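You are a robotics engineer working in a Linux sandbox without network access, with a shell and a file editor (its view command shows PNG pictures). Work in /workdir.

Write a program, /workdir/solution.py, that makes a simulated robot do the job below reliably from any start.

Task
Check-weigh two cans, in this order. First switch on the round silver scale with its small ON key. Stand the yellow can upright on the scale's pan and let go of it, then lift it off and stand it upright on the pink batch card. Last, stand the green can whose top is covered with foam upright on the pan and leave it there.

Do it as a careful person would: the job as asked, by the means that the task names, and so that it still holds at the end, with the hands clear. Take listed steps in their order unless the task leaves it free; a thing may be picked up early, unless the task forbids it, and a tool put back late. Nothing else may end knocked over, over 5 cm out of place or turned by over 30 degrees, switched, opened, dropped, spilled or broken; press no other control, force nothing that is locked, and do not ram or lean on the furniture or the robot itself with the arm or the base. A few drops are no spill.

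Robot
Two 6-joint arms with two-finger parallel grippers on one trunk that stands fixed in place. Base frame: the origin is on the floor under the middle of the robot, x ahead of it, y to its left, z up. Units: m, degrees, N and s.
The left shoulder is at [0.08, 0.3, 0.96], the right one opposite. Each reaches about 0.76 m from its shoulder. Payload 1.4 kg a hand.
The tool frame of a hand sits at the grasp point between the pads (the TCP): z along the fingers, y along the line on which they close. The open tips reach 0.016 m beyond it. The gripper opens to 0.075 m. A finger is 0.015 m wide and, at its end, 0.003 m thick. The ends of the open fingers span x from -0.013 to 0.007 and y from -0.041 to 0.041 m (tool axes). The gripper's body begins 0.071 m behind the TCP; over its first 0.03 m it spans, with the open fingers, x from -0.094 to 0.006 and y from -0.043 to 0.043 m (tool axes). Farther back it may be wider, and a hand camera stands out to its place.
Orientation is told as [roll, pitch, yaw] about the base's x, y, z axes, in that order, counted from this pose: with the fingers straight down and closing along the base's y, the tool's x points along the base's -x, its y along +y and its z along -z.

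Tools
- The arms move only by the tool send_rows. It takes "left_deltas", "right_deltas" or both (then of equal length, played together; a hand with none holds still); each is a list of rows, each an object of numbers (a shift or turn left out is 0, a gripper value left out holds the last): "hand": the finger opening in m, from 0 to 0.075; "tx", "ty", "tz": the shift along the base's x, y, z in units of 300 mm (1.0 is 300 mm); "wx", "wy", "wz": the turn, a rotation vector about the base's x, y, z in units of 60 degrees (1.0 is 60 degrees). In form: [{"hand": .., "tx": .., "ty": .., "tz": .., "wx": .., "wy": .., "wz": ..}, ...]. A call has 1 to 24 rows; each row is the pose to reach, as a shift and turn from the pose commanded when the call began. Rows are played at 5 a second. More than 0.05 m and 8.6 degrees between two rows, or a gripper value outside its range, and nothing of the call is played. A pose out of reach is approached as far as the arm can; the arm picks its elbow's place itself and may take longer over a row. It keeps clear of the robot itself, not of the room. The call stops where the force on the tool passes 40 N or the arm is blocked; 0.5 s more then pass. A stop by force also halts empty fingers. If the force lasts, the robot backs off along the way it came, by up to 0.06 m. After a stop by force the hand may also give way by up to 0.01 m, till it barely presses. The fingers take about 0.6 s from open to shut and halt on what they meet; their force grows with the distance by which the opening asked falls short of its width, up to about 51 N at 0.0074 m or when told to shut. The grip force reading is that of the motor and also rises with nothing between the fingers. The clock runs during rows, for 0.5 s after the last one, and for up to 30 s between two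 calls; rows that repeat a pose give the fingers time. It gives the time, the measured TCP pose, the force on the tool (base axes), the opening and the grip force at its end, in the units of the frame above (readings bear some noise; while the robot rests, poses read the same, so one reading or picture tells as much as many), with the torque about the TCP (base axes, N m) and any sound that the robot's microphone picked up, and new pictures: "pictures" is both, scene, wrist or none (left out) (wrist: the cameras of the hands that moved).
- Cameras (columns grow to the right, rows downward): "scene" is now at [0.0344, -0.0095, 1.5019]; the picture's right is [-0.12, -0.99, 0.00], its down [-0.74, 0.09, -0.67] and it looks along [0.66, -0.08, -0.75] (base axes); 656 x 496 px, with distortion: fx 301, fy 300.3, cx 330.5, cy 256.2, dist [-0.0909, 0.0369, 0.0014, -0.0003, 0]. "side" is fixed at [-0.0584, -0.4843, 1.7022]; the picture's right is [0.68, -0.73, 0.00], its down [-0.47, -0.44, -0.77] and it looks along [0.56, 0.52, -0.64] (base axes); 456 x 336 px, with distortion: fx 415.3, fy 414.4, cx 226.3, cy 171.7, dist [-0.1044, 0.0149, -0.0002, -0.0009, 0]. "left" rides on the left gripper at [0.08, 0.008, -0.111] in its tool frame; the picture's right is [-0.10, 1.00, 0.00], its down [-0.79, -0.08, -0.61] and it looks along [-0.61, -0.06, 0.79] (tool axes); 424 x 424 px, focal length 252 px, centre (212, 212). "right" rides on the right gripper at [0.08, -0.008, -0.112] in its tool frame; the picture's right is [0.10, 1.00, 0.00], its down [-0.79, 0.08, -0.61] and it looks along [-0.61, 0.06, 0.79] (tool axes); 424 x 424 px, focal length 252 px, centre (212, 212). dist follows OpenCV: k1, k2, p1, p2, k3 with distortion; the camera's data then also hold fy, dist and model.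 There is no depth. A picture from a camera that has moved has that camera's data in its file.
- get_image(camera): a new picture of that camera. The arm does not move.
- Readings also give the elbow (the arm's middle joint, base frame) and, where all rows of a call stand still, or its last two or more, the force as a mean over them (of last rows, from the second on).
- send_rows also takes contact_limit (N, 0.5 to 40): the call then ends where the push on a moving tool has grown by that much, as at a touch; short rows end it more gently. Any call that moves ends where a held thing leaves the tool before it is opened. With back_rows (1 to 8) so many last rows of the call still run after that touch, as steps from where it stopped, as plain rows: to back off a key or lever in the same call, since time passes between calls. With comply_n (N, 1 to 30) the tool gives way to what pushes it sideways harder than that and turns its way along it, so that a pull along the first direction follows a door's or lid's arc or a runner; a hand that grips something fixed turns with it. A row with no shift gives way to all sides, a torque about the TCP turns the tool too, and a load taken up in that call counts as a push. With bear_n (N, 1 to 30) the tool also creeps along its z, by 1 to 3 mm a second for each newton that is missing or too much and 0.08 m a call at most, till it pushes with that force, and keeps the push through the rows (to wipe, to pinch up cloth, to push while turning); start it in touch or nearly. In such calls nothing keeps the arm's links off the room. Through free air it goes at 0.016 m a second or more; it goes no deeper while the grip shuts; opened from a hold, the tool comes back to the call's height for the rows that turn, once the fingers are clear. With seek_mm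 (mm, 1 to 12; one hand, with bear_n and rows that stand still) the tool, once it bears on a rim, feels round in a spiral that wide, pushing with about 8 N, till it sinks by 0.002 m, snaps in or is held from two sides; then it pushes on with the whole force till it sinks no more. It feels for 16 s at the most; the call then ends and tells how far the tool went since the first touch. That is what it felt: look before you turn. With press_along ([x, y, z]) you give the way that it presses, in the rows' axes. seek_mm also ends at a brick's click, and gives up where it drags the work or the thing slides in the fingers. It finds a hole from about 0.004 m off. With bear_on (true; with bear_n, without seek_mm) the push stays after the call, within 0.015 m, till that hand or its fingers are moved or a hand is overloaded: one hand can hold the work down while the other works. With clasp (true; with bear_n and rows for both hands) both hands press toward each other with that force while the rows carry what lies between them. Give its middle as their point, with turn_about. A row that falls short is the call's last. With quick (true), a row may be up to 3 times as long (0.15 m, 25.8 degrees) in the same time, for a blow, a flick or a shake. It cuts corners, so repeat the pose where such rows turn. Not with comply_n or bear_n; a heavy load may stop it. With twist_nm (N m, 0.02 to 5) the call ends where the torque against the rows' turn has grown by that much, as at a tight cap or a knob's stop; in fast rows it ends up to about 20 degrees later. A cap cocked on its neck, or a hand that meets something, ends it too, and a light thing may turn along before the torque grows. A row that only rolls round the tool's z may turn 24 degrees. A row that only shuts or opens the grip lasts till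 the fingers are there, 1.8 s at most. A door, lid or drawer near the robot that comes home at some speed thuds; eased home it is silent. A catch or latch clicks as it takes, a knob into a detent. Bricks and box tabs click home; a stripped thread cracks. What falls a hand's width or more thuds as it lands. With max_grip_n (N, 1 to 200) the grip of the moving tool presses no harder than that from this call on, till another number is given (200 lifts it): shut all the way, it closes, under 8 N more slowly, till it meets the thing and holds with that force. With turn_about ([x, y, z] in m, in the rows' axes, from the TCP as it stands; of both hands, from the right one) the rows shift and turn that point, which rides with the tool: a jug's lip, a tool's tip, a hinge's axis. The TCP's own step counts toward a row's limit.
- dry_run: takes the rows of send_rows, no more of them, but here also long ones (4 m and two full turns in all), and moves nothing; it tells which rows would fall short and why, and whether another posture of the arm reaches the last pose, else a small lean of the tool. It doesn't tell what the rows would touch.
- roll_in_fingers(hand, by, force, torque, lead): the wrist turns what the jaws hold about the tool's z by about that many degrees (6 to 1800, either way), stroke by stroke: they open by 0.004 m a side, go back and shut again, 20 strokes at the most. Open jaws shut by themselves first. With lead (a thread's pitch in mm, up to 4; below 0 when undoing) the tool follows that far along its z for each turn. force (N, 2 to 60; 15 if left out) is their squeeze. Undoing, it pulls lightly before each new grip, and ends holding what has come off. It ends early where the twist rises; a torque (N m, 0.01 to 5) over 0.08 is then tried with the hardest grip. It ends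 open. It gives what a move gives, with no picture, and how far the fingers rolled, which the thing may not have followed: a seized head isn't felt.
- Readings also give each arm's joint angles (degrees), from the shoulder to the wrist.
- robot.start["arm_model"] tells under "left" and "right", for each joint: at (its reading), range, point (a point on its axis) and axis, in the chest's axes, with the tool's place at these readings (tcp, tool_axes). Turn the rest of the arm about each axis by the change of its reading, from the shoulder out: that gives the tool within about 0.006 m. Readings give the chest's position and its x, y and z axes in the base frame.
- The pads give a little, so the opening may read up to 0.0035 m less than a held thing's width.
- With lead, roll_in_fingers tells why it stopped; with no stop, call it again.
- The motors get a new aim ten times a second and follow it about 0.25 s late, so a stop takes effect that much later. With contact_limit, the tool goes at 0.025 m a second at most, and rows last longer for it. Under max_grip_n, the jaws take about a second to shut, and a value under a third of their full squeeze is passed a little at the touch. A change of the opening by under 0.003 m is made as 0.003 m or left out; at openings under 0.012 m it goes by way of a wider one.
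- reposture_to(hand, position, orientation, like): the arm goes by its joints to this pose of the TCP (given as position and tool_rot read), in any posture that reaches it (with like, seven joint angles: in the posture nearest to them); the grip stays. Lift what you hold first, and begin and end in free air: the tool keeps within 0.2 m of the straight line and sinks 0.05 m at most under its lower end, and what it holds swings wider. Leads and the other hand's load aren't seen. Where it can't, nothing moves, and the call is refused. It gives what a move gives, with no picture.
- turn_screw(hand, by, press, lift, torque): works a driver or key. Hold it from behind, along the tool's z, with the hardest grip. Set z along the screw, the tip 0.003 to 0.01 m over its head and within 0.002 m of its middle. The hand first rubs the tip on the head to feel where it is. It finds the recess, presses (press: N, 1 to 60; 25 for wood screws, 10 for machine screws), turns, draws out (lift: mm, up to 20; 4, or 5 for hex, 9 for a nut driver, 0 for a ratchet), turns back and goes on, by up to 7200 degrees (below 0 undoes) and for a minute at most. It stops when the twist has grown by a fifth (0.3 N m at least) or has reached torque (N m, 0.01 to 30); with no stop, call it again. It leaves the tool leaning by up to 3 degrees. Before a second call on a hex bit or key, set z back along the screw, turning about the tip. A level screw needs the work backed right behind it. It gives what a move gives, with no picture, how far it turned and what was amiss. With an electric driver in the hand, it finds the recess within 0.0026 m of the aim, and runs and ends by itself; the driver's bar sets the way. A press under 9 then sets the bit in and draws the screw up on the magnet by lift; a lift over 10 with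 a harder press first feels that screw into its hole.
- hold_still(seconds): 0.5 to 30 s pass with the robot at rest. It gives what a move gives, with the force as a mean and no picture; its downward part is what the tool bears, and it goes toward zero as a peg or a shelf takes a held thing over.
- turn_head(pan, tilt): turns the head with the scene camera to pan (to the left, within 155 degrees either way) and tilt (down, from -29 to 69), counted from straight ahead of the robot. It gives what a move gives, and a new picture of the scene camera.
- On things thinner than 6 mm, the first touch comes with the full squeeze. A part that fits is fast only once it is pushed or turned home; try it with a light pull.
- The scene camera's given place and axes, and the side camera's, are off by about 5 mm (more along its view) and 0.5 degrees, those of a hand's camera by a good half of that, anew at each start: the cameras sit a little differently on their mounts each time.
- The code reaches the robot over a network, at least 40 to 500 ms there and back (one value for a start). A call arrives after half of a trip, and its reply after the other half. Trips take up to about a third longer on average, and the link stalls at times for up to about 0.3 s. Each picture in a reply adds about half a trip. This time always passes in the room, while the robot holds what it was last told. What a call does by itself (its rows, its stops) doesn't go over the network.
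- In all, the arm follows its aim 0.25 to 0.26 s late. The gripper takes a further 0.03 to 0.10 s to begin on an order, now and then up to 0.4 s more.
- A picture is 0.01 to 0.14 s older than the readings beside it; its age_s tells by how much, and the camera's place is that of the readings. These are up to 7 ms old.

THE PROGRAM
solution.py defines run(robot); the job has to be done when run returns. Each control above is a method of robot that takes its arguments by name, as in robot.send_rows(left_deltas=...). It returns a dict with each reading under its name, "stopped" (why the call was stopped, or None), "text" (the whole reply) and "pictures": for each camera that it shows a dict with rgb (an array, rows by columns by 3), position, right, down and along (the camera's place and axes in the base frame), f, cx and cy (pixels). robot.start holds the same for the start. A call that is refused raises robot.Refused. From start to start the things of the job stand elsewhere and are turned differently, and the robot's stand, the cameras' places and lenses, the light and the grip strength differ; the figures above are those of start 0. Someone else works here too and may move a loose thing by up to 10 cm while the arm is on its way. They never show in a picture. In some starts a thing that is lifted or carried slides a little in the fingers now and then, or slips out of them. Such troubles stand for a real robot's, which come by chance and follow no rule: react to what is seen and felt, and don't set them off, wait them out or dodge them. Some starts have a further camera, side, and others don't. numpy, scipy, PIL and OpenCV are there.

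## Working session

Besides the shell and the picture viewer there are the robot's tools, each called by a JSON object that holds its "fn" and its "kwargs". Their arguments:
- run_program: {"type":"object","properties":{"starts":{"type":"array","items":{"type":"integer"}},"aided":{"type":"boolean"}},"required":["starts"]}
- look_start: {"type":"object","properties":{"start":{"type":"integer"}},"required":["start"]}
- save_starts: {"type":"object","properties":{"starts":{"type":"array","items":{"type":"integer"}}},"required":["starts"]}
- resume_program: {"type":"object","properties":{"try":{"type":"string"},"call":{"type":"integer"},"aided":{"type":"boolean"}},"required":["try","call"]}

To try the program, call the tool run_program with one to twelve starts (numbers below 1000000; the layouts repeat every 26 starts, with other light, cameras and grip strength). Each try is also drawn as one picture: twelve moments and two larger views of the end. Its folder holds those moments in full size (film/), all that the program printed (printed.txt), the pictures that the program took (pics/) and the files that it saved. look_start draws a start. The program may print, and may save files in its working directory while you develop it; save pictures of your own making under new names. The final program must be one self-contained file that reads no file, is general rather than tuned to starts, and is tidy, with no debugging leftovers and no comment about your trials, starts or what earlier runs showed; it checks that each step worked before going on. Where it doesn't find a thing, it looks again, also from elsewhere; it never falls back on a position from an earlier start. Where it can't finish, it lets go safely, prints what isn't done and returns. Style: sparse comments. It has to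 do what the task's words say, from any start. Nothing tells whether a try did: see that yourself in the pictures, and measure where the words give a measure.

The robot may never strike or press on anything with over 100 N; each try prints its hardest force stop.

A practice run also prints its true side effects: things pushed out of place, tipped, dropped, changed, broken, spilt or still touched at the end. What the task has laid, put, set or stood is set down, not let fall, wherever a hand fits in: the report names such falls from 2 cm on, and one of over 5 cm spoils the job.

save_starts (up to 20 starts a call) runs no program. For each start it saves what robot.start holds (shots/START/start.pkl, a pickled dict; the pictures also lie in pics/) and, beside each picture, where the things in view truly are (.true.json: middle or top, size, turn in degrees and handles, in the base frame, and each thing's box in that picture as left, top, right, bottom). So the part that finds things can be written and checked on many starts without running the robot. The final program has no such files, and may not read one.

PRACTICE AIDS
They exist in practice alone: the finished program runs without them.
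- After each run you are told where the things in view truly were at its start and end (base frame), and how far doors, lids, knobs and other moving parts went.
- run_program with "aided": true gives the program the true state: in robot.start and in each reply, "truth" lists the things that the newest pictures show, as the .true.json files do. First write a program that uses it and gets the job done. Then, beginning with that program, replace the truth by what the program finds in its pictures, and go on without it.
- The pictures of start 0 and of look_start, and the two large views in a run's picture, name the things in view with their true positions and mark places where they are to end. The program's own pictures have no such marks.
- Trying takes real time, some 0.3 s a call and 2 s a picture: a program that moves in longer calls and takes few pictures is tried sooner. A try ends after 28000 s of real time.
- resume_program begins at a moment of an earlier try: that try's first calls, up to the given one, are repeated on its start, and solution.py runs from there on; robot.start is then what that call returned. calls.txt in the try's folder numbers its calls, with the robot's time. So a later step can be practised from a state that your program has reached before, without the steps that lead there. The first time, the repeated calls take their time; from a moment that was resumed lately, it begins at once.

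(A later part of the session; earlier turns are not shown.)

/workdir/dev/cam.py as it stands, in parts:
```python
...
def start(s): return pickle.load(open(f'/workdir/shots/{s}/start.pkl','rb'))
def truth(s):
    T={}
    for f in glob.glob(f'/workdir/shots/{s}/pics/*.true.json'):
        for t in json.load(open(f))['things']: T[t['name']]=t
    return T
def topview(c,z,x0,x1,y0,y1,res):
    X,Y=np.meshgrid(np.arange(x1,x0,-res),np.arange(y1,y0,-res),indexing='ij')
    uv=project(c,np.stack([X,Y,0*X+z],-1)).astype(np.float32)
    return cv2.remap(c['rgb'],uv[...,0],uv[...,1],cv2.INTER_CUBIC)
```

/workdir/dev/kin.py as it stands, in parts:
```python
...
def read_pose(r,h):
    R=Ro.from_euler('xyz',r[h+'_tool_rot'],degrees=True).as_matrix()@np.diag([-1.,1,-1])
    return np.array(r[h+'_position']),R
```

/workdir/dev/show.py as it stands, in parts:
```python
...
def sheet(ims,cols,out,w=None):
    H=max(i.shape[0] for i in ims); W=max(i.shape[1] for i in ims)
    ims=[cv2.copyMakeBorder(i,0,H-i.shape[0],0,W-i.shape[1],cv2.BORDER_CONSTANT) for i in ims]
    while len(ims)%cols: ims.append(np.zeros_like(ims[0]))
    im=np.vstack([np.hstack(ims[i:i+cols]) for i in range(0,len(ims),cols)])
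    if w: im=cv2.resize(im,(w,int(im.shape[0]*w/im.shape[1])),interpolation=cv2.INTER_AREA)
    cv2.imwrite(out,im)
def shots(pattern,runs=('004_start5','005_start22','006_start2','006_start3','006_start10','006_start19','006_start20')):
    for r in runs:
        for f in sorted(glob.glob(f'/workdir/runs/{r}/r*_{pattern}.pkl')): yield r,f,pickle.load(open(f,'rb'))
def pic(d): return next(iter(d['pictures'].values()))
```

```bash
cd /workdir && cat dev/mock.py dev/cam.py dev/show.py dev/kin.py; ls runs runs/006_start2 shots/0 shots/0/pics
```

```text
"""kinematic mock: checks row limits and reach"""
import pickle, json, glob, numpy as np, runpy, sys, os, time
from scipy.spatial.transform import Rotation as Ro
class Refused(Exception): pass
class Mock:
    Refused=Refused
    def __init__(s,k,ns):
        s.ns=ns; s.start=pickle.load(open(f'/workdir/shots/{k}/start.pkl','rb'))
        s.truth=[t for f in glob.glob(f'/workdir/shots/{k}/pics/*.true.json') for t in json.load(open(f))['things']]
        s.start['truth']=s.truth; s.st=dict(s.start); s.t=0; s.calls=0
        s.P={h:(np.array(s.start[h+'_position']),Ro.from_euler('xyz',s.start[h+'_tool_rot'],degrees=True).as_matrix()*[-1,1,-1]) for h in ('left','right')}
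    def reply(s,text=''):
        r=dict(s.st); r['t']=s.t; r['text']=text; s.calls+=1
        for h,(p,R) in s.P.items():
            r[h+'_position']=list(p); r[h+'_tool_rot']=list(Ro.from_matrix(R*[-1,1,-1]).as_euler('xyz',degrees=True))
        return r
    def send_rows(s,left_deltas=None,right_deltas=None,**kw):
        text=''
        for h,rows in (('left',left_deltas),('right',right_deltas)):
            if not rows: continue
            if not 1<=len(rows)<=24: raise Refused('rows')
            p0,R0=s.P[h]; p,R=p0,R0
            for r in rows:
                p1=p0+.3*np.array([r.get(k,0) for k in ('tx','ty','tz')]); R1=Ro.from_rotvec(60*np.array([r.get(k,0) for k in ('wx','wy','wz')]),degrees=True).as_matrix()@R0
                if np.linalg.norm(p1-p)>.05 or np.degrees(Ro.from_matrix(R1@R.T).magnitude())>8.6: raise Refused('step')
                q,m,_,_=s.ns['posture'](h,p1,R1)
                if m<0 or (q<s.ns['JOINT_LOW']).any() or (q>s.ns['JOINT_HIGH']).any(): text='out of reach'; print('   OUT OF REACH',h,p1,q.round(),m); break
                p,R=p1,R1
                if 'hand' in r: s.st[h+'_gripper_width']=r['hand']
            s.P[h]=(p,R); s.t+=.2*len(rows)+.7
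        return s.reply(text)
    def get_image(s,camera): return s.reply()
    def turn_head(s,pan,tilt): return s.reply()
    def hold_still(s,seconds): s.t+=seconds; return s.reply()
if __name__=='__main__':
    os.makedirs('/tmp/mock',exist_ok=True); os.chdir('/tmp/mock')
    for k in map(int,sys.argv[1:]):
        ns=runpy.run_path('/workdir/solution.py'); m=Mock(k,ns); t=time.time(); ns['run'](m); print(k,'ok',round(m.t),m.calls,'cpu',round(time.time()-t,1))
import numpy as np, cv2, pickle, json, glob
def project(c,p):
    v=np.asarray(p,float)-c['position']; z=v@c['along']; x=v@c['right']/z; y=v@c['down']/z
    d=c.get('dist',np.zeros(5)); r=x*x+y*y; k=1+d[0]*r+d[1]*r*r
    return np.stack([c['f']*(x*k+2*d[2]*x*y+d[3]*(r+2*x*x))+c['cx'], c.get('fy',c['f'])*(y*k+d[2]*(r+2*y*y)+2*d[3]*x*y)+c['cy']],-1)
def ray(c,uv):
    K=np.array([[c['f'],0,c['cx']],[0,c.get('fy',c['f']),c['cy']],[0,0,1.]])
    x,y=cv2.undistortPoints(np.array(uv,float).reshape(1,1,2),K,np.array(c.get('dist',np.zeros(5))))[0,0]
    d=c['along']+x*c['right']+y*c['down']; return d/np.linalg.norm(d)
def tri(rs):
    A=sum(np.eye(3)-np.outer(d,d) for o,d in rs); b=sum((np.eye(3)-np.outer(d,d))@o for o,d in rs); return np.linalg.solve(A,b)
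def start(s): return pickle.load(open(f'/workdir/shots/{s}/start.pkl','rb'))
def truth(s):
    T={}
    for f in glob.glob(f'/workdir/shots/{s}/pics/*.true.json'):
        for t in json.load(open(f))['things']: T[t['name']]=t
    return T
def topview(c,z,x0,x1,y0,y1,res):
    X,Y=np.meshgrid(np.arange(x1,x0,-res),np.arange(y1,y0,-res),indexing='ij')
    uv=project(c,np.stack([X,Y,0*X+z],-1)).astype(np.float32)
    return cv2.remap(c['rgb'],uv[...,0],uv[...,1],cv2.INTER_CUBIC)
import sys, pickle, glob, cv2, numpy as np
# show.py run cam idx... [--crop]
def load(run,i): return pickle.load(open(glob.glob(f'{run}/r{i:03d}_*.pkl')[0],'rb'))
def sheet(ims,cols,out,w=None):
    H=max(i.shape[0] for i in ims); W=max(i.shape[1] for i in ims)
    ims=[cv2.copyMakeBorder(i,0,H-i.shape[0],0,W-i.shape[1],cv2.BORDER_CONSTANT) for i in ims]
    while len(ims)%cols: ims.append(np.zeros_like(ims[0]))
    im=np.vstack([np.hstack(ims[i:i+cols]) for i in range(0,len(ims),cols)])
    if w: im=cv2.resize(im,(w,int(im.shape[0]*w/im.shape[1])),interpolation=cv2.INTER_AREA)
    cv2.imwrite(out,im)
def shots(pattern,runs=('004_start5','005_start22','006_start2','006_start3','006_start10','006_start19','006_start20')):
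    for r in runs:
        for f in sorted(glob.glob(f'/workdir/runs/{r}/r*_{pattern}.pkl')): yield r,f,pickle.load(open(f,'rb'))
def pic(d): return next(iter(d['pictures'].values()))
import numpy as np, pickle
from scipy.spatial.transform import Rotation as Ro
UP=np.array([0,0,1.0])
def tool_rot(heading, tilt, roll=0.0):
    h,t,r=np.broadcast_arrays(*[np.radians(np.asarray(a,float)) for a in (heading,tilt,roll)])
    z=np.stack([np.sin(t)*np.cos(h),np.sin(t)*np.sin(h),-np.cos(t)],-1)
    y=np.stack([-np.sin(h),np.cos(h),0*h],-1)
    x=np.cross(y,z)
    c,s=np.cos(r)[...,None],np.sin(r)[...,None]
    return np.stack([c*x+s*y,c*y-s*x,z],-1)
WRIST=np.array([-0.044,0,-0.1663]); L1=0.264; L2=np.hypot(.245,.06); BEND=np.arctan2(.06,.245); L3=0.074
def ik(side,p,R):
    base=np.array([0.06,0.3*side,0.96])
    w=p+R@WRIST
    d=w-base; a=np.arctan2(d[...,1],d[...,0])
    er=np.stack([np.cos(a),np.sin(a),0*a],-1); et=np.stack([-np.sin(a),np.cos(a),0*a],-1)
    z=R[...,2]; zr=(z*er).sum(-1); zt=(z*et).sum(-1)
    phi=np.arctan2(zr,-z[...,2])
    u=np.sin(phi)[...,None]*er-np.cos(phi)[...,None]*UP
    v=np.cos(phi)[...,None]*er+np.sin(phi)[...,None]*UP
    j4=w-L3*u; sh=base+0.02*er
    r=((j4-sh)*er).sum(-1); h=j4[...,2]-sh[...,2]; D=np.hypot(r,h)
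    el=np.arccos(np.clip((D*D-L1*L1-L2*L2)/(2*L1*L2),-1,1))
    q2=np.arctan2(r,h)-np.arctan2(L2*np.sin(el),L1+L2*np.cos(el))
    q3=el+BEND
    q4=-phi-q2-q3+np.pi
    q5=np.arcsin(np.clip(zt,-1,1))
    q6=np.arctan2((R[...,1]*v).sum(-1),-(R[...,0]*v).sum(-1))
    q=np.degrees(np.stack([a,q2,q3,q4,q5,q6],-1))
    elbow=sh+L1*(np.sin(q2)[...,None]*er+np.cos(q2)[...,None]*UP)
    return q,L1+L2-D,sh,elbow,j4,w
def read_pose(r,h):
    R=Ro.from_euler('xyz',r[h+'_tool_rot'],degrees=True).as_matrix()@np.diag([-1.,1,-1])
    return np.array(r[h+'_position']),R
runs:
003_start0
004_start5
005_start10
005_start16
005_start19
005_start2
005_start20
005_start22
005_start3
005_start30
006_start10
006_start19
006_start2
006_start20
006_start3

runs/006_start2:
calls.txt
film
film.png
log.txt
pics
printed.txt
r000_park_left.pkl
r001_park_right.pkl
r002_survey.pkl
r003_key.pkl
r004_key.pkl
r005_key.pkl
r006_closed_right.pkl
r007_half_right.pkl
r008_open_right.pkl
r009_pre_Y_right.pkl
r010_pre_Y_right.pkl
r011_near_Y.pkl
r012_pre_F_left.pkl
r013_pre_F_left.pkl
r014_near_F.pkl
solution.py

shots/0:
pics
start.pkl

shots/0/pics:
000_left.json
000_left.png
000_left.true.json
000_right.json
000_right.png
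000_right.true.json
000_scene.json
000_scene.png
000_scene.true.json
000_side.json
000_side.png
000_side.true.json
```

```bash
cd /workdir && cat > dev/v1.py <<'E'
import sys; sys.path.insert(0,'dev')
from show import *; from cam import *
ims=[]
for r,f,d in shots('survey',[x.split('/')[-1] for x in sorted(glob.glob('runs/00[456]*'))]):
    c=pic(d); print(r,c['rgb'].shape,round(c['f']),np.round(c['position'],3))
    if r in('004_start5','006_start2','006_start3','006_start19'): ims.append(c['rgb'][...,::-1])
sheet(ims,2,'/tmp/a.png')
for t in d['truth']: print(t)
E
python3 dev/v1.py
```

```text
004_start5 (496, 656, 3) 371 [ 0.035 -0.     1.502]
005_start10 (496, 656, 3) 293 [ 0.035 -0.     1.502]
005_start16 (496, 656, 3) 290 [0.035 0.    1.502]
005_start19 (496, 656, 3) 350 [0.035 0.    1.502]
005_start2 (496, 656, 3) 295 [ 0.035 -0.     1.502]
005_start20 (496, 656, 3) 368 [0.035 0.    1.502]
005_start22 (496, 656, 3) 354 [ 0.035 -0.     1.502]
005_start3 (496, 656, 3) 270 [ 0.035 -0.     1.502]
005_start30 (496, 656, 3) 330 [0.035 0.    1.502]
006_start10 (496, 656, 3) 293 [0.035 0.    1.502]
006_start19 (496, 656, 3) 350 [0.035 0.    1.502]
006_start2 (496, 656, 3) 295 [0.035 0.    1.502]
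006_start20 (496, 656, 3) 368 [ 0.035 -0.     1.502]
006_start3 (496, 656, 3) 270 [0.035 0.    1.502]
{'name': 'pilsner can', 'centre': [0.406, -0.145, 0.978], 'size': [0.066, 0.066, 0.157], 'yaw': 138.0, 'tilt': 0, 'foot_top_z': [0.9, 1.057]}
{'name': 'scale pan', 'top': [0.552, -0.413, 0.934], 'size': [0.084, 0.084], 'yaw': -90.0}
{'name': 'batch card', 'centre': [0.563, -0.255, 0.901], 'size': [0.127, 0.076, 0.002], 'yaw': -4.0, 'tilt': 0, 'foot_top_z': [0.9, 0.902]}
{'name': 'foamy dark ale can', 'centre': [0.589, -0.124, 0.978], 'size': [0.066, 0.066, 0.157], 'yaw': -123.0, 'tilt': 0, 'foot_top_z': [0.9, 1.057]}
{'name': 'can tab', 'centre': [0.378, -0.521, 1.054], 'handles': [[0.373, -0.516, 1.054]], 'moves': 'turns', 'axis': [0.71, 0.71, 0.0], 'pivot': [0.386, -0.529, 1.053], 'now': -0.0, 'shut_open': [0.0, 85.0]}
{'name': 'can tab', 'centre': [0.4, -0.467, 1.054], 'handles': [[0.405, -0.472, 1.054]], 'moves': 'turns', 'axis': [-0.71, -0.71, 0.0], 'pivot': [0.392, -0.459, 1.053], 'now': -0.0, 'shut_open': [0.0, 85.0]}
{'name': 'dark ale can', 'centre': [0.392, -0.459, 0.978], 'size': [0.066, 0.066, 0.157], 'yaw': 125.0, 'tilt': 0, 'foot_top_z': [0.9, 1.057]}
{'name': 'can tab', 'centre': [0.39, -0.606, 1.054], 'handles': [[0.384, -0.611, 1.054]], 'moves': 'turns', 'axis': [-0.61, 0.79, 0.0], 'pivot': [0.398, -0.6, 1.053], 'now': -0.0, 'shut_open': [0.0, 85.0]}
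{'name': 'dark ale can', 'centre': [0.386, -0.529, 0.978], 'size': [0.066, 0.066, 0.157], 'yaw': 5.0, 'tilt': 0, 'foot_top_z': [0.9, 1.057]}
{'name': 'dark ale can', 'centre': [0.398, -0.6, 0.978], 'size': [0.066, 0.066, 0.157], 'yaw': 38.0, 'tilt': 0, 'foot_top_z': [0.9, 1.057]}
{'name': 'can tab', 'centre': [0.39, -0.682, 1.054], 'handles': [[0.383, -0.684, 1.054]], 'moves': 'turns', 'axis': [-0.28, 0.96, 0.0], 'pivot': [0.4, -0.679, 1.053], 'now': -0.0, 'shut_open': [0.0, 85.0]}
{'name': 'dark ale can', 'centre': [0.4, -0.679, 0.979], 'size': [0.066, 0.066, 0.157], 'yaw': 26.0, 'tilt': 0, 'foot_top_z': [0.9, 1.057]}
{'name': 'can tab', 'centre': [0.399, -0.153, 1.054], 'handles': [[0.394, -0.158, 1.054]], 'moves': 'turns', 'axis': [-0.75, 0.67, 0.0], 'pivot': [0.406, -0.145, 1.053], 'now': -0.0, 'shut_open': [0.0, 85.0]}
{'name': 'can tab', 'centre': [0.408, -0.748, 1.054], 'handles': [[0.413, -0.743, 1.054]], 'moves': 'turns', 'axis': [0.72, -0.69, 0.0], 'pivot': [0.401, -0.756, 1.053], 'now': -0.0, 'shut_open': [0.0, 85.0]}
{'name': 'dark ale can', 'centre': [0.401, -0.756, 0.979], 'size': [0.066, 0.066, 0.157], 'yaw': -74.0, 'tilt': 0, 'foot_top_z': [0.9, 1.057]}
{'name': 'digital scale', 'centre': [0.566, -0.43, 0.917], 'size': [0.151, 0.177, 0.034], 'yaw': 41.0, 'tilt': 0, 'foot_top_z': [0.9, 0.934]}
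```

View /tmp/a.png

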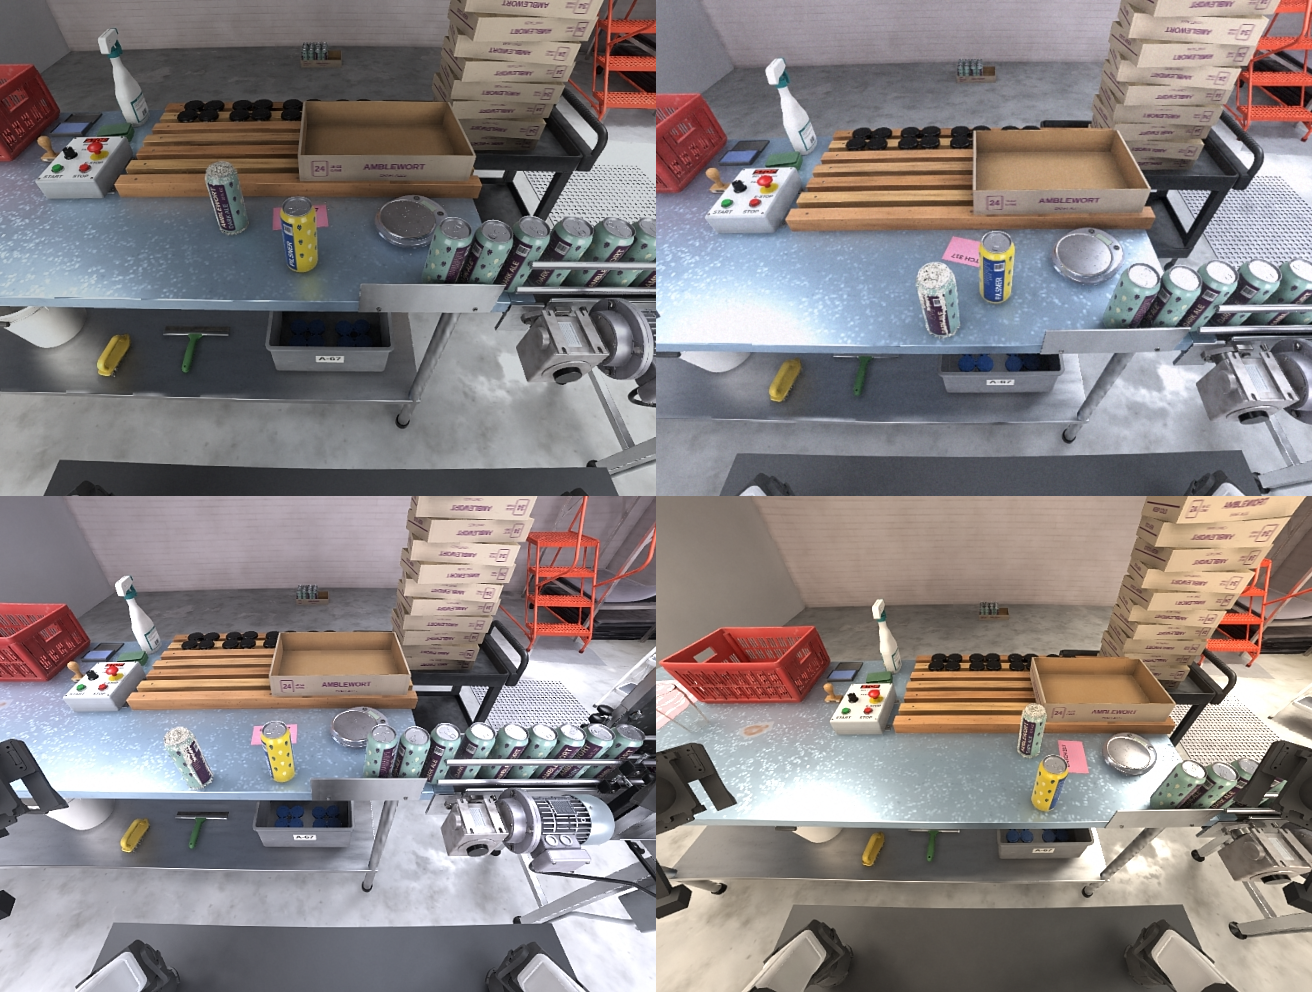

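```bash
cd /workdir && cat > dev/v2.py <<'E'
import sys; sys.path.insert(0,'dev')
from show import *; from cam import *
ims=[]
for r,f,d in shots('survey',[x.split('/')[-1] for x in sorted(glob.glob('runs/00[456]*'))][:9]):
    c=pic(d); pan=[t for t in d['truth'] if t['name']=='scale pan'][0]['top']
    ims.append(topview(c,.93,pan[0]-.12,pan[0]+.12,pan[1]-.13,pan[1]+.11,.0008)[...,::-1])
for s in (1,4,7,9,12,14):
    c=start(s)['pictures']['scene']; pan=truth(s)['scale pan']['top']
    ims.append(topview(c,.93,pan[0]-.12,pan[0]+.12,pan[1]-.13,pan[1]+.11,.0008)[...,::-1])
sheet(ims,5,'/tmp/a.png')
ims=[]
for r,f,d in shots('key'):
    ims.append(pic(d)['rgb'][...,::-1])
sheet([ims[i] for i in (0,2,6,8,9,11)],3,'/tmp/b.png')
E
python3 dev/v2.py
```

```text
(no output)
```

View /tmp/a.png

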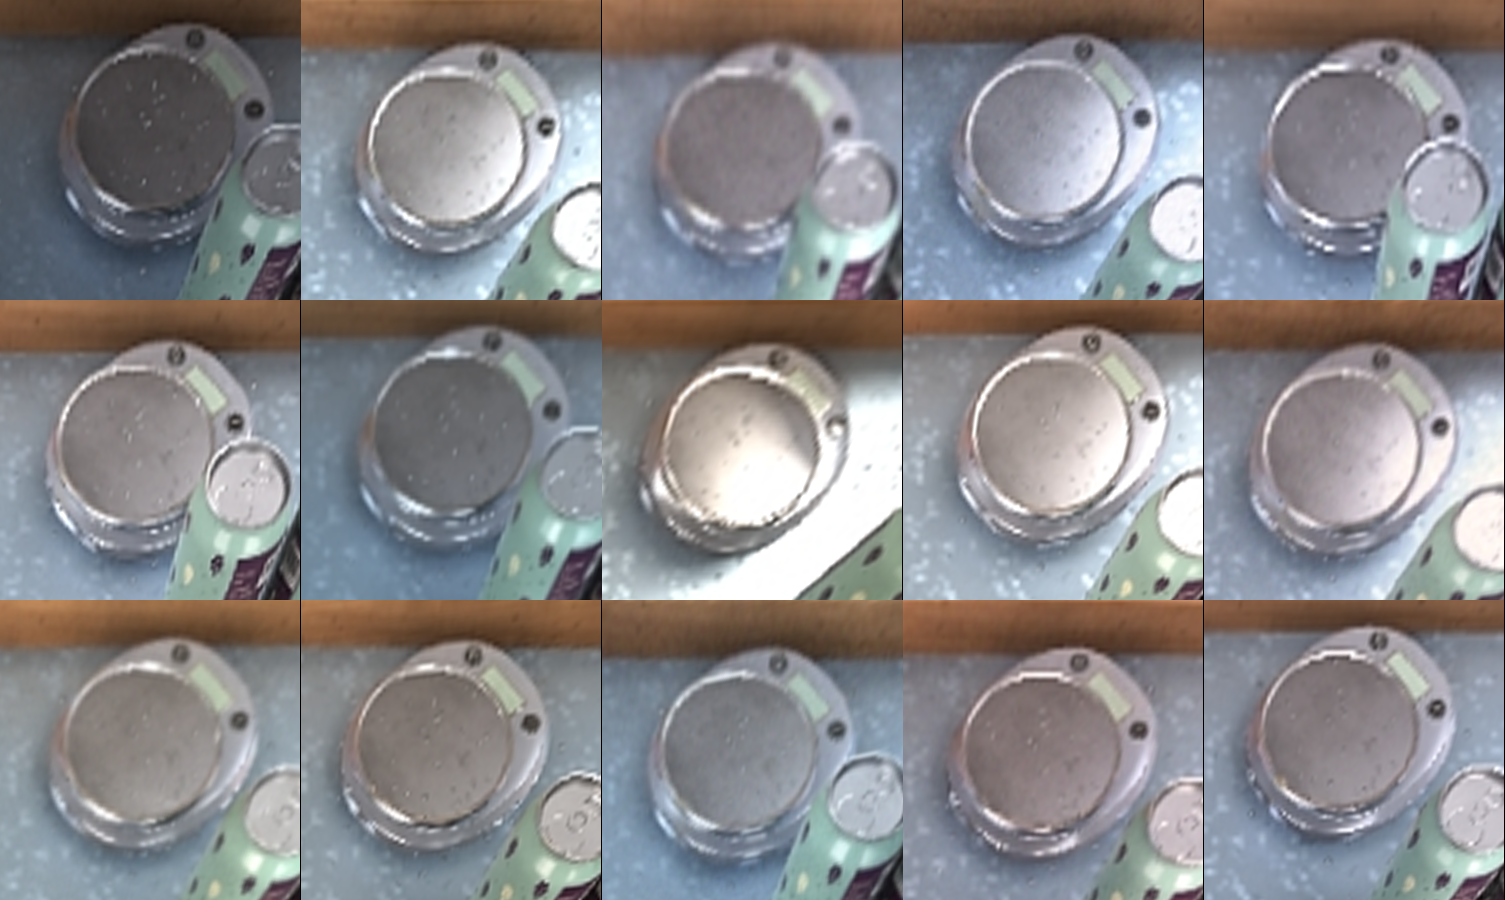

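View /tmp/b.png

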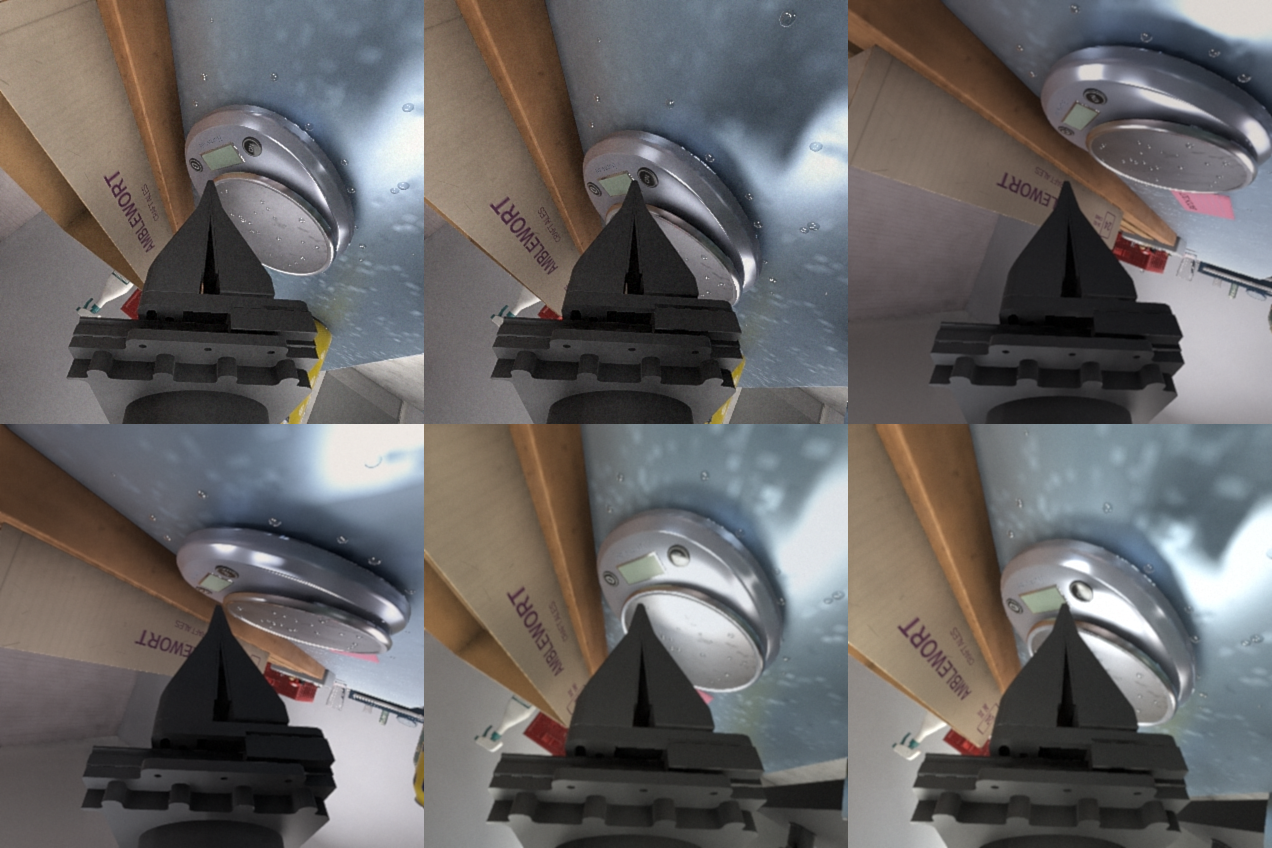

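```bash
cd /workdir && cat > dev/v3.py <<'E'
import sys; sys.path.insert(0,'dev')
from show import *; from cam import *; from kin import *
ims=[]
for r,f,d in shots('pre_*'):
    ims.append(pic(d)['rgb'][...,::-1])
print(len(ims))
sheet([ims[i] for i in (0,3,5,6,9,11,13,15,19,22,25,27)],4,'/tmp/a.png',1500)
E
python3 dev/v3.py
```

```text
28
```

View /tmp/a.png

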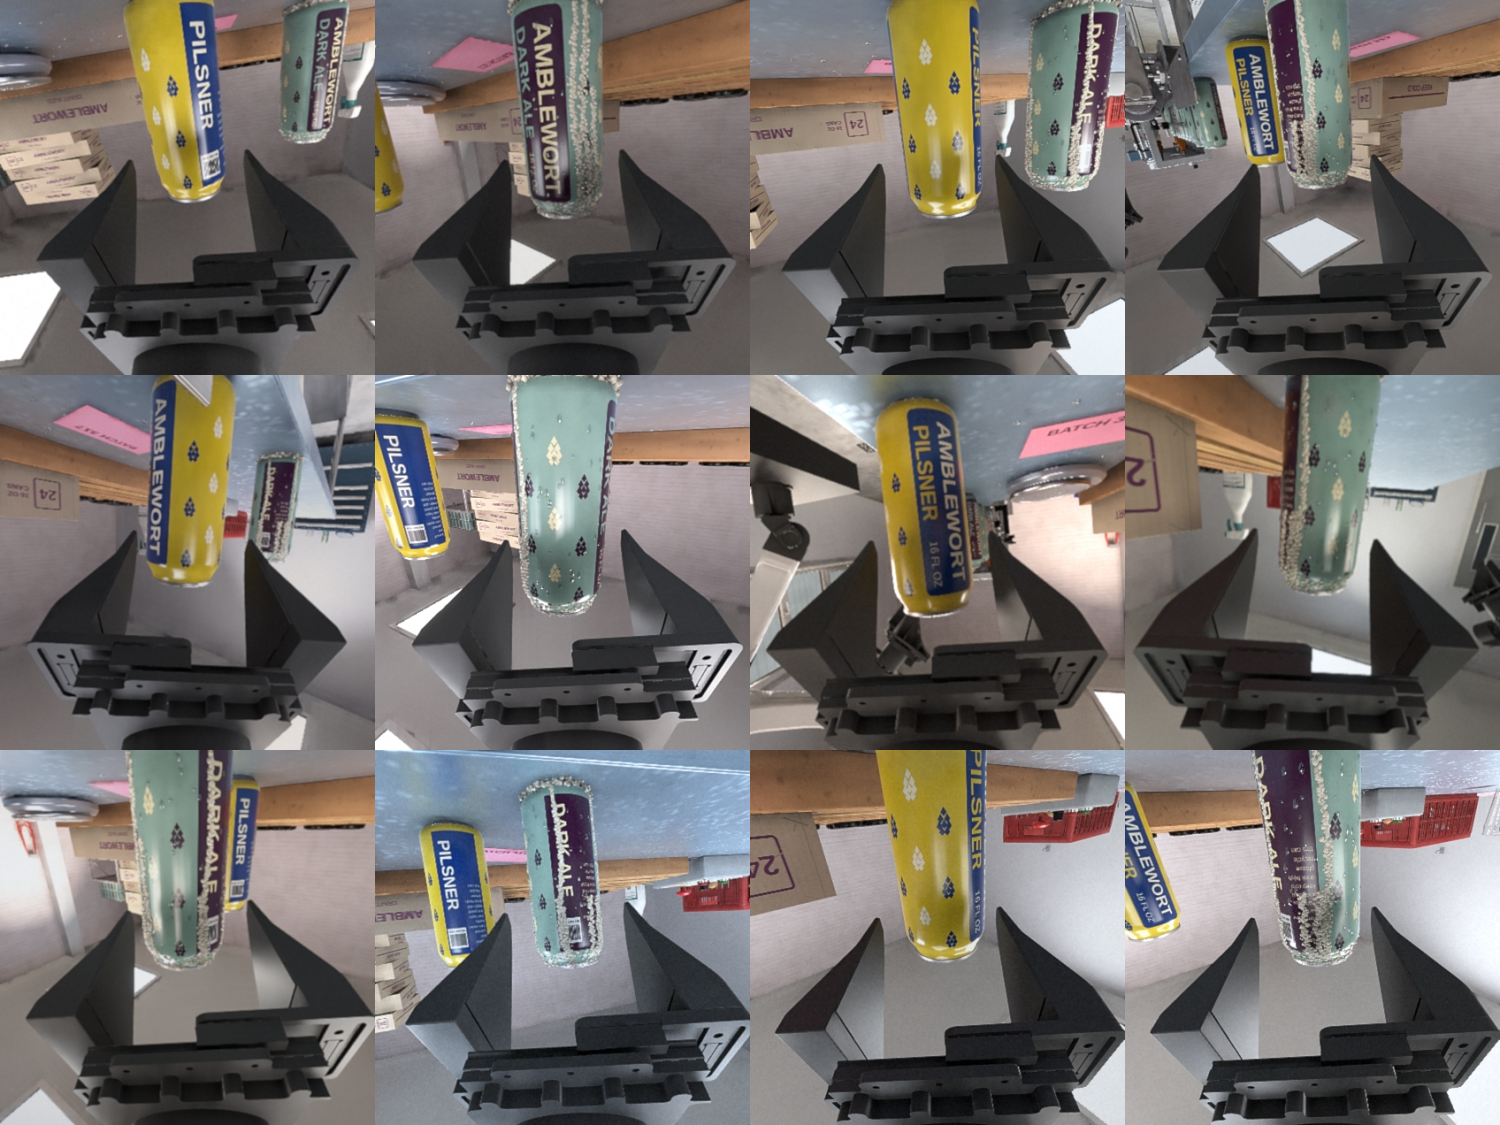

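```bash
cd /workdir && cat > dev/v4.py <<'E'
import sys; sys.path.insert(0,'dev')
from show import *; from cam import *; from kin import *
ims=[]
for tag in ('open_right','half_right','closed_right'):
    for r,f,d in shots(tag,('006_start20',)):
        c=pic(d); p,R=read_pose(d,'right'); print(tag,d['right_gripper_width'],(R.T@(c['position']-p)).round(4),(R.T@np.array([c['right'],c['down'],c['along']]).T).T.round(4).tolist())
        im=c['rgb'][160:330,90:340,::-1]; im=(255*(im/255.)**.55).astype(np.uint8)
        im=cv2.resize(im,None,fx=3,fy=3,interpolation=cv2.INTER_CUBIC)
        for x in range(100,340,20): cv2.putText(im,str(x),((x-90)*3-12,10),0,.35,(0,0,255)); cv2.line(im,((x-90)*3+1,12),((x-90)*3+1,20),(0,0,255))
        for y in range(180,330,20): cv2.putText(im,str(y),(0,(y-160)*3+4),0,.35,(0,0,255))
        ims.append(im)
for r,f,d in shots('park_left',('006_start20',)):
    im=pic(d)['rgb'][...,::-1]; ims.append(im)
sheet(ims,2,'/tmp/a.png')
E
python3 dev/v4.py
```

```text
Traceback (most recent call last):
  File "/workdir/dev/v4.py", line 6, in <module>
    c=pic(d); p,R=read_pose(d,'right'); print(tag,d['right_gripper_width'],(R.T@(c['position']-p)).round(4),(R.T@np.array([c['right'],c['down'],c['along']]).T).T.round(4).tolist())
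                  ~~~~~~~~~^^^^^^^^^^^
  File "/workdir/dev/kin.py", line 33, in read_pose
    R=Ro.from_euler('xyz',r[h+'_tool_rot'],degrees=True).as_matrix()@np.diag([-1.,1,-1])
                          ~^^^^^^^^^^^^^^^
KeyError: 'right_tool_rot'
```

View /tmp/a.png

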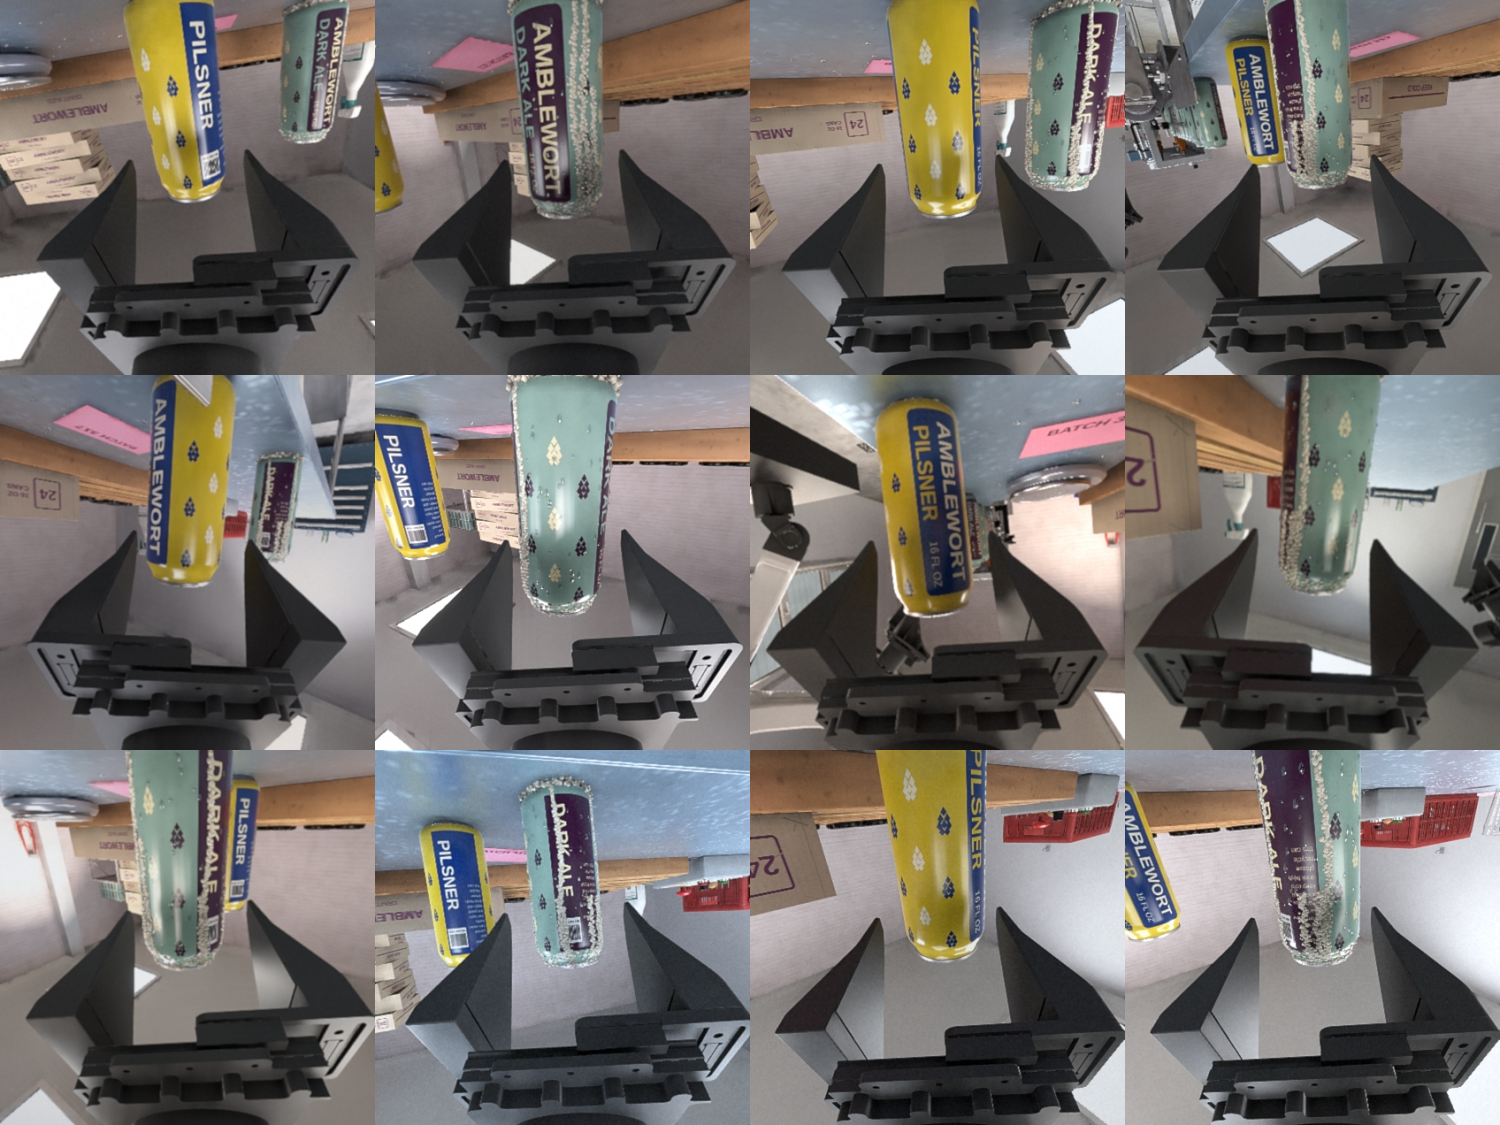

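```bash
cd /workdir && python3 - <<'E'
import sys; sys.path.insert(0,'dev')
from show import *; from cam import *; from kin import *
for r,f,d in shots('open_right',('006_start20',)): print(list(d), d['text'], {k:v for k,v in pic(d).items() if k!='rgb'})
for r,f,d in shots('survey',('006_start20',)): print(list(d))
for s in (0,1,2):
    st=start(s)
    for h in ('left','right'):
        c=st['pictures'][h]; p,R=read_pose(st,h); print(h,(R.T@(c['position']-p)).round(4),(R.T@np.array([c['right'],c['down'],c['along']]).T).T.round(4).tolist(),c['f'],c['cx'])
E
sed -i 's/; p,R=read_pose(d,.right.); print.*$//' dev/v4.py; python3 dev/v4.py; tail -30 runs/006_start20/log.txt | cut -c1-170
```

```text
['stopped', 'text', 'taken', 'truth', 'pictures'] taken {'position': array([ 0.1234, -0.3887,  1.1596]), 'right': array([ 0.5149,  0.8537, -0.0781]), 'down': array([0.0771, 0.0446, 0.996 ]), 'along': array([ 0.8538, -0.5188, -0.0428]), 'f': 252.5, 'cx': 212.0, 'cy': 212.0, 'age_s': 0.114}
['stopped', 'text', 't', 'left_position', 'left_tool_rot', 'left_force', 'left_wrist_torque', 'left_gripper_width', 'left_finger_force', 'left_joint angles', 'left_elbow', 'right_position', 'right_tool_rot', 'right_force', 'right_wrist_torque', 'right_gripper_width', 'right_finger_force', 'right_joint angles', 'right_elbow', 'chest position', 'chest axes', 'head pan, tilt', 'truth', 'pictures']
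left [ 0.0803  0.0077 -0.1123] [[-0.0981, 0.9952, 0.0006], [-0.7862, -0.0771, -0.6132], [-0.6101, -0.0606, 0.7899]] 252.5 212.0
right [ 0.0795 -0.0083 -0.1125] [[0.0968, 0.9953, 0.0014], [-0.7866, 0.0774, -0.6125], [-0.6098, 0.0582, 0.7904]] 252.5 212.0
left [ 0.0801  0.0084 -0.1122] [[-0.0979, 0.9952, 0.0015], [-0.7868, -0.0765, -0.6125], [-0.6094, -0.0611, 0.7904]] 252.5 212.0
right [ 0.0806 -0.0083 -0.1123] [[0.0969, 0.9953, 0.0011], [-0.7865, 0.0773, -0.6126], [-0.6098, 0.0586, 0.7904]] 252.5 212.0
left [ 0.0797  0.0074 -0.1129] [[-0.0972, 0.9953, 0.0], [-0.7865, -0.0768, -0.6127], [-0.6099, -0.0595, 0.7903]] 252.5 212.0
right [ 0.0796 -0.007  -0.1125] [[0.0979, 0.9952, 0.0009], [-0.7861, 0.0778, -0.6133], [-0.6104, 0.0594, 0.7899]] 252.5 212.0
   [20.0 r n15] at [ 0.6661 -0.2016  0.9949] [ 34.7  45.5 -40.8] lead [ 1.8  0.9 -5. ] F [ 3.6 -1.   2.3] w 0.0 40.5  
   [21.0 r n2] at [ 0.6671 -0.2006  0.9888] [ 35.   44.9 -39.7] lead [ 2.6  0.8 -3.9] F [-13.6  -1.9  -4. ] w 0.0 39.0  
   [22.4 r n3] at [ 0.6691 -0.2004  0.97  ] [ 35.   44.7 -39.6] lead [ 1.4  0.6 -4. ] F [ 0.6 -0.3  1.1] w 0.0 40.0  
   [23.9 r n3] at [ 0.6679 -0.2004  0.9459] [ 35.6  44.  -39.2] lead [1.4 0.3 5. ] F [6.  0.5 2.6] w 0.0 39.5  
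   [24.9 r n2] at [ 0.6686 -0.2006  0.948 ] [ 35.2  44.5 -40. ] lead [ 0.7  0.3 10.1] F [ 8.3 -0.2  0.3] w 0.0 40.1  
   [25.9 r n2] at [ 0.6684 -0.2008  0.9524] [ 35.   45.  -40.2] lead [ 0.3  0.4 11.2] F [-3.8 -0.9 -2.5] w 0.0 40.0  
   [27.3 r n3] at [ 0.6687 -0.1998  1.0061] [ 34.3  46.7 -41.3] lead [-0.5 -0.5 -5. ] F [-6.4 -1.7 -1.7] w 0.0 40.2  
right travel [  0.24  -0.46   1.15 -35.    50.     0.  ] least 0.02 5
   [31.6 r n15] at [ 0.4801 -0.3534  1.1245] [ -0.6  60.5 -43.9] lead [-2.9 -1.1  1.2] F [1.9 0.4 1.2] w 0.0 40.0  
   [35.0 r n14] at [ 0.2401 -0.4618  1.1479] [-35.2  49.9  -0.4] lead [-0.1  1.8  2.1] F [ 0.   1.1 -3.7] w 0.0 39.9  
   [36.4 r n2] at [ 0.2404 -0.4615  1.148 ] [-35.   49.9  -0.3] lead [-0.4  1.5  2. ] F [-0.9  0.3 -1.1] w 0.04 0.1  
   [38.0 r n2] at [ 0.2406 -0.4613  1.148 ] [-34.9  49.9  -0.3] lead [-0.6  1.3  2. ] F [-1.6 -0.5 -1.8] w 0.0749 0.0  
Y left [ 0.672   0.188   1.022  39.6293 80.      0.    ] 0.028799105426424207
left travel [ 0.607  0.134  1.022 39.629 80.     0.   ] least 0.034 5
   [44.1 l n23] at [0.6065 0.1367 1.0239] [39.2 79.9 -0.6] lead [ 0.  -2.9 -1.9] F [-5.4  4.8 -0.4] w 0.0749 0.2  
   [45.1 l n2] at [0.6067 0.1331 1.0224] [39.5 80.1 -0. ] lead [-0.1 -2.2 -2.3] F [-3.6  4.  -1.5] w 0.0749 0.0  
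   [47.0 l n5] at [0.6252 0.1494 1.0224] [40.1 80.2  0.6] lead [ 4.3  1.3 -2.7] F [-5.7  2.8 -0.1] w 0.0749 0.0  
   [48.0 l n2] at [0.6296 0.1521 1.0237] [40.1 80.2  0.1] lead [ 3.5  1.4 -4.3] F [-5.2  3.1 -1.5] w 0.0749 0.0  
   [49.6 l n3] at [0.6135 0.1339 1.0081] [39.5 79.   0.9] lead [-3.5  1.3  9.6] F [ 5.7 -3.2 -0.4] w 0.0749 0.0  
left travel [ 0.24  0.46  1.15 35.   50.    0.  ] least 0.033 5
   [55.4 l n23] at [0.2405 0.4596 1.1491] [35.1 50.3  0. ] lead [-0.5  0.4  0.9] F [ 2.1 -1.4 -0.6] w 0.0749 0.0  
F left [ 0.505   0.321   1.022  32.7018 80.      0.    ] 0.02896598711343643
left travel [ 0.433  0.275  1.022 32.702 80.     0.   ] least 0.041 2
   [58.9 l n14] at [0.4344 0.2759 1.0246] [32.3 80.  -0.7] lead [-0.9 -0.8 -2.6] F [0.2 0.5 1.4] w 0.0749 0.1  
   [59.9 l n2] at [0.4333 0.2746 1.0225] [32.9 80.1 -0.1] lead [-0.8 -0.3 -3.1] F [0.  1.2 2. ] w 0.0749 0.0  
   [61.7 l n5] at [0.4553 0.2913 1.017 ] [33.3 79.6  1. ] lead [ 2.7 -0.4  1.9] F [-3.1  0.5 -0.4] w 0.0749 0.1  
   [62.7 l n2] at [0.4583 0.291  1.0199] [32.6 79.9  0.6] lead [ 2.4 -0.1  3. ] F [-2.6 -0.2 -1. ] w 0.0749 0.0  
   [64.3 l n3] at [0.4397 0.2754 1.0267] [32.3 80.5 -0.6] lead [-3.8 -0.4 -1.7] F [ 3.6 -1.4 -0.6] w 0.0749 0.0  
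left travel [ 0.24  0.46  1.15 35.   50.    0.  ] least 0.037 2
   [67.8 l n14] at [0.2408 0.4607 1.1495] [35.  50.1 -0.2] lead [-0.8 -0.7  0.5] F [ 1.  -2.2 -3.4] w 0.0749 0.0  
```

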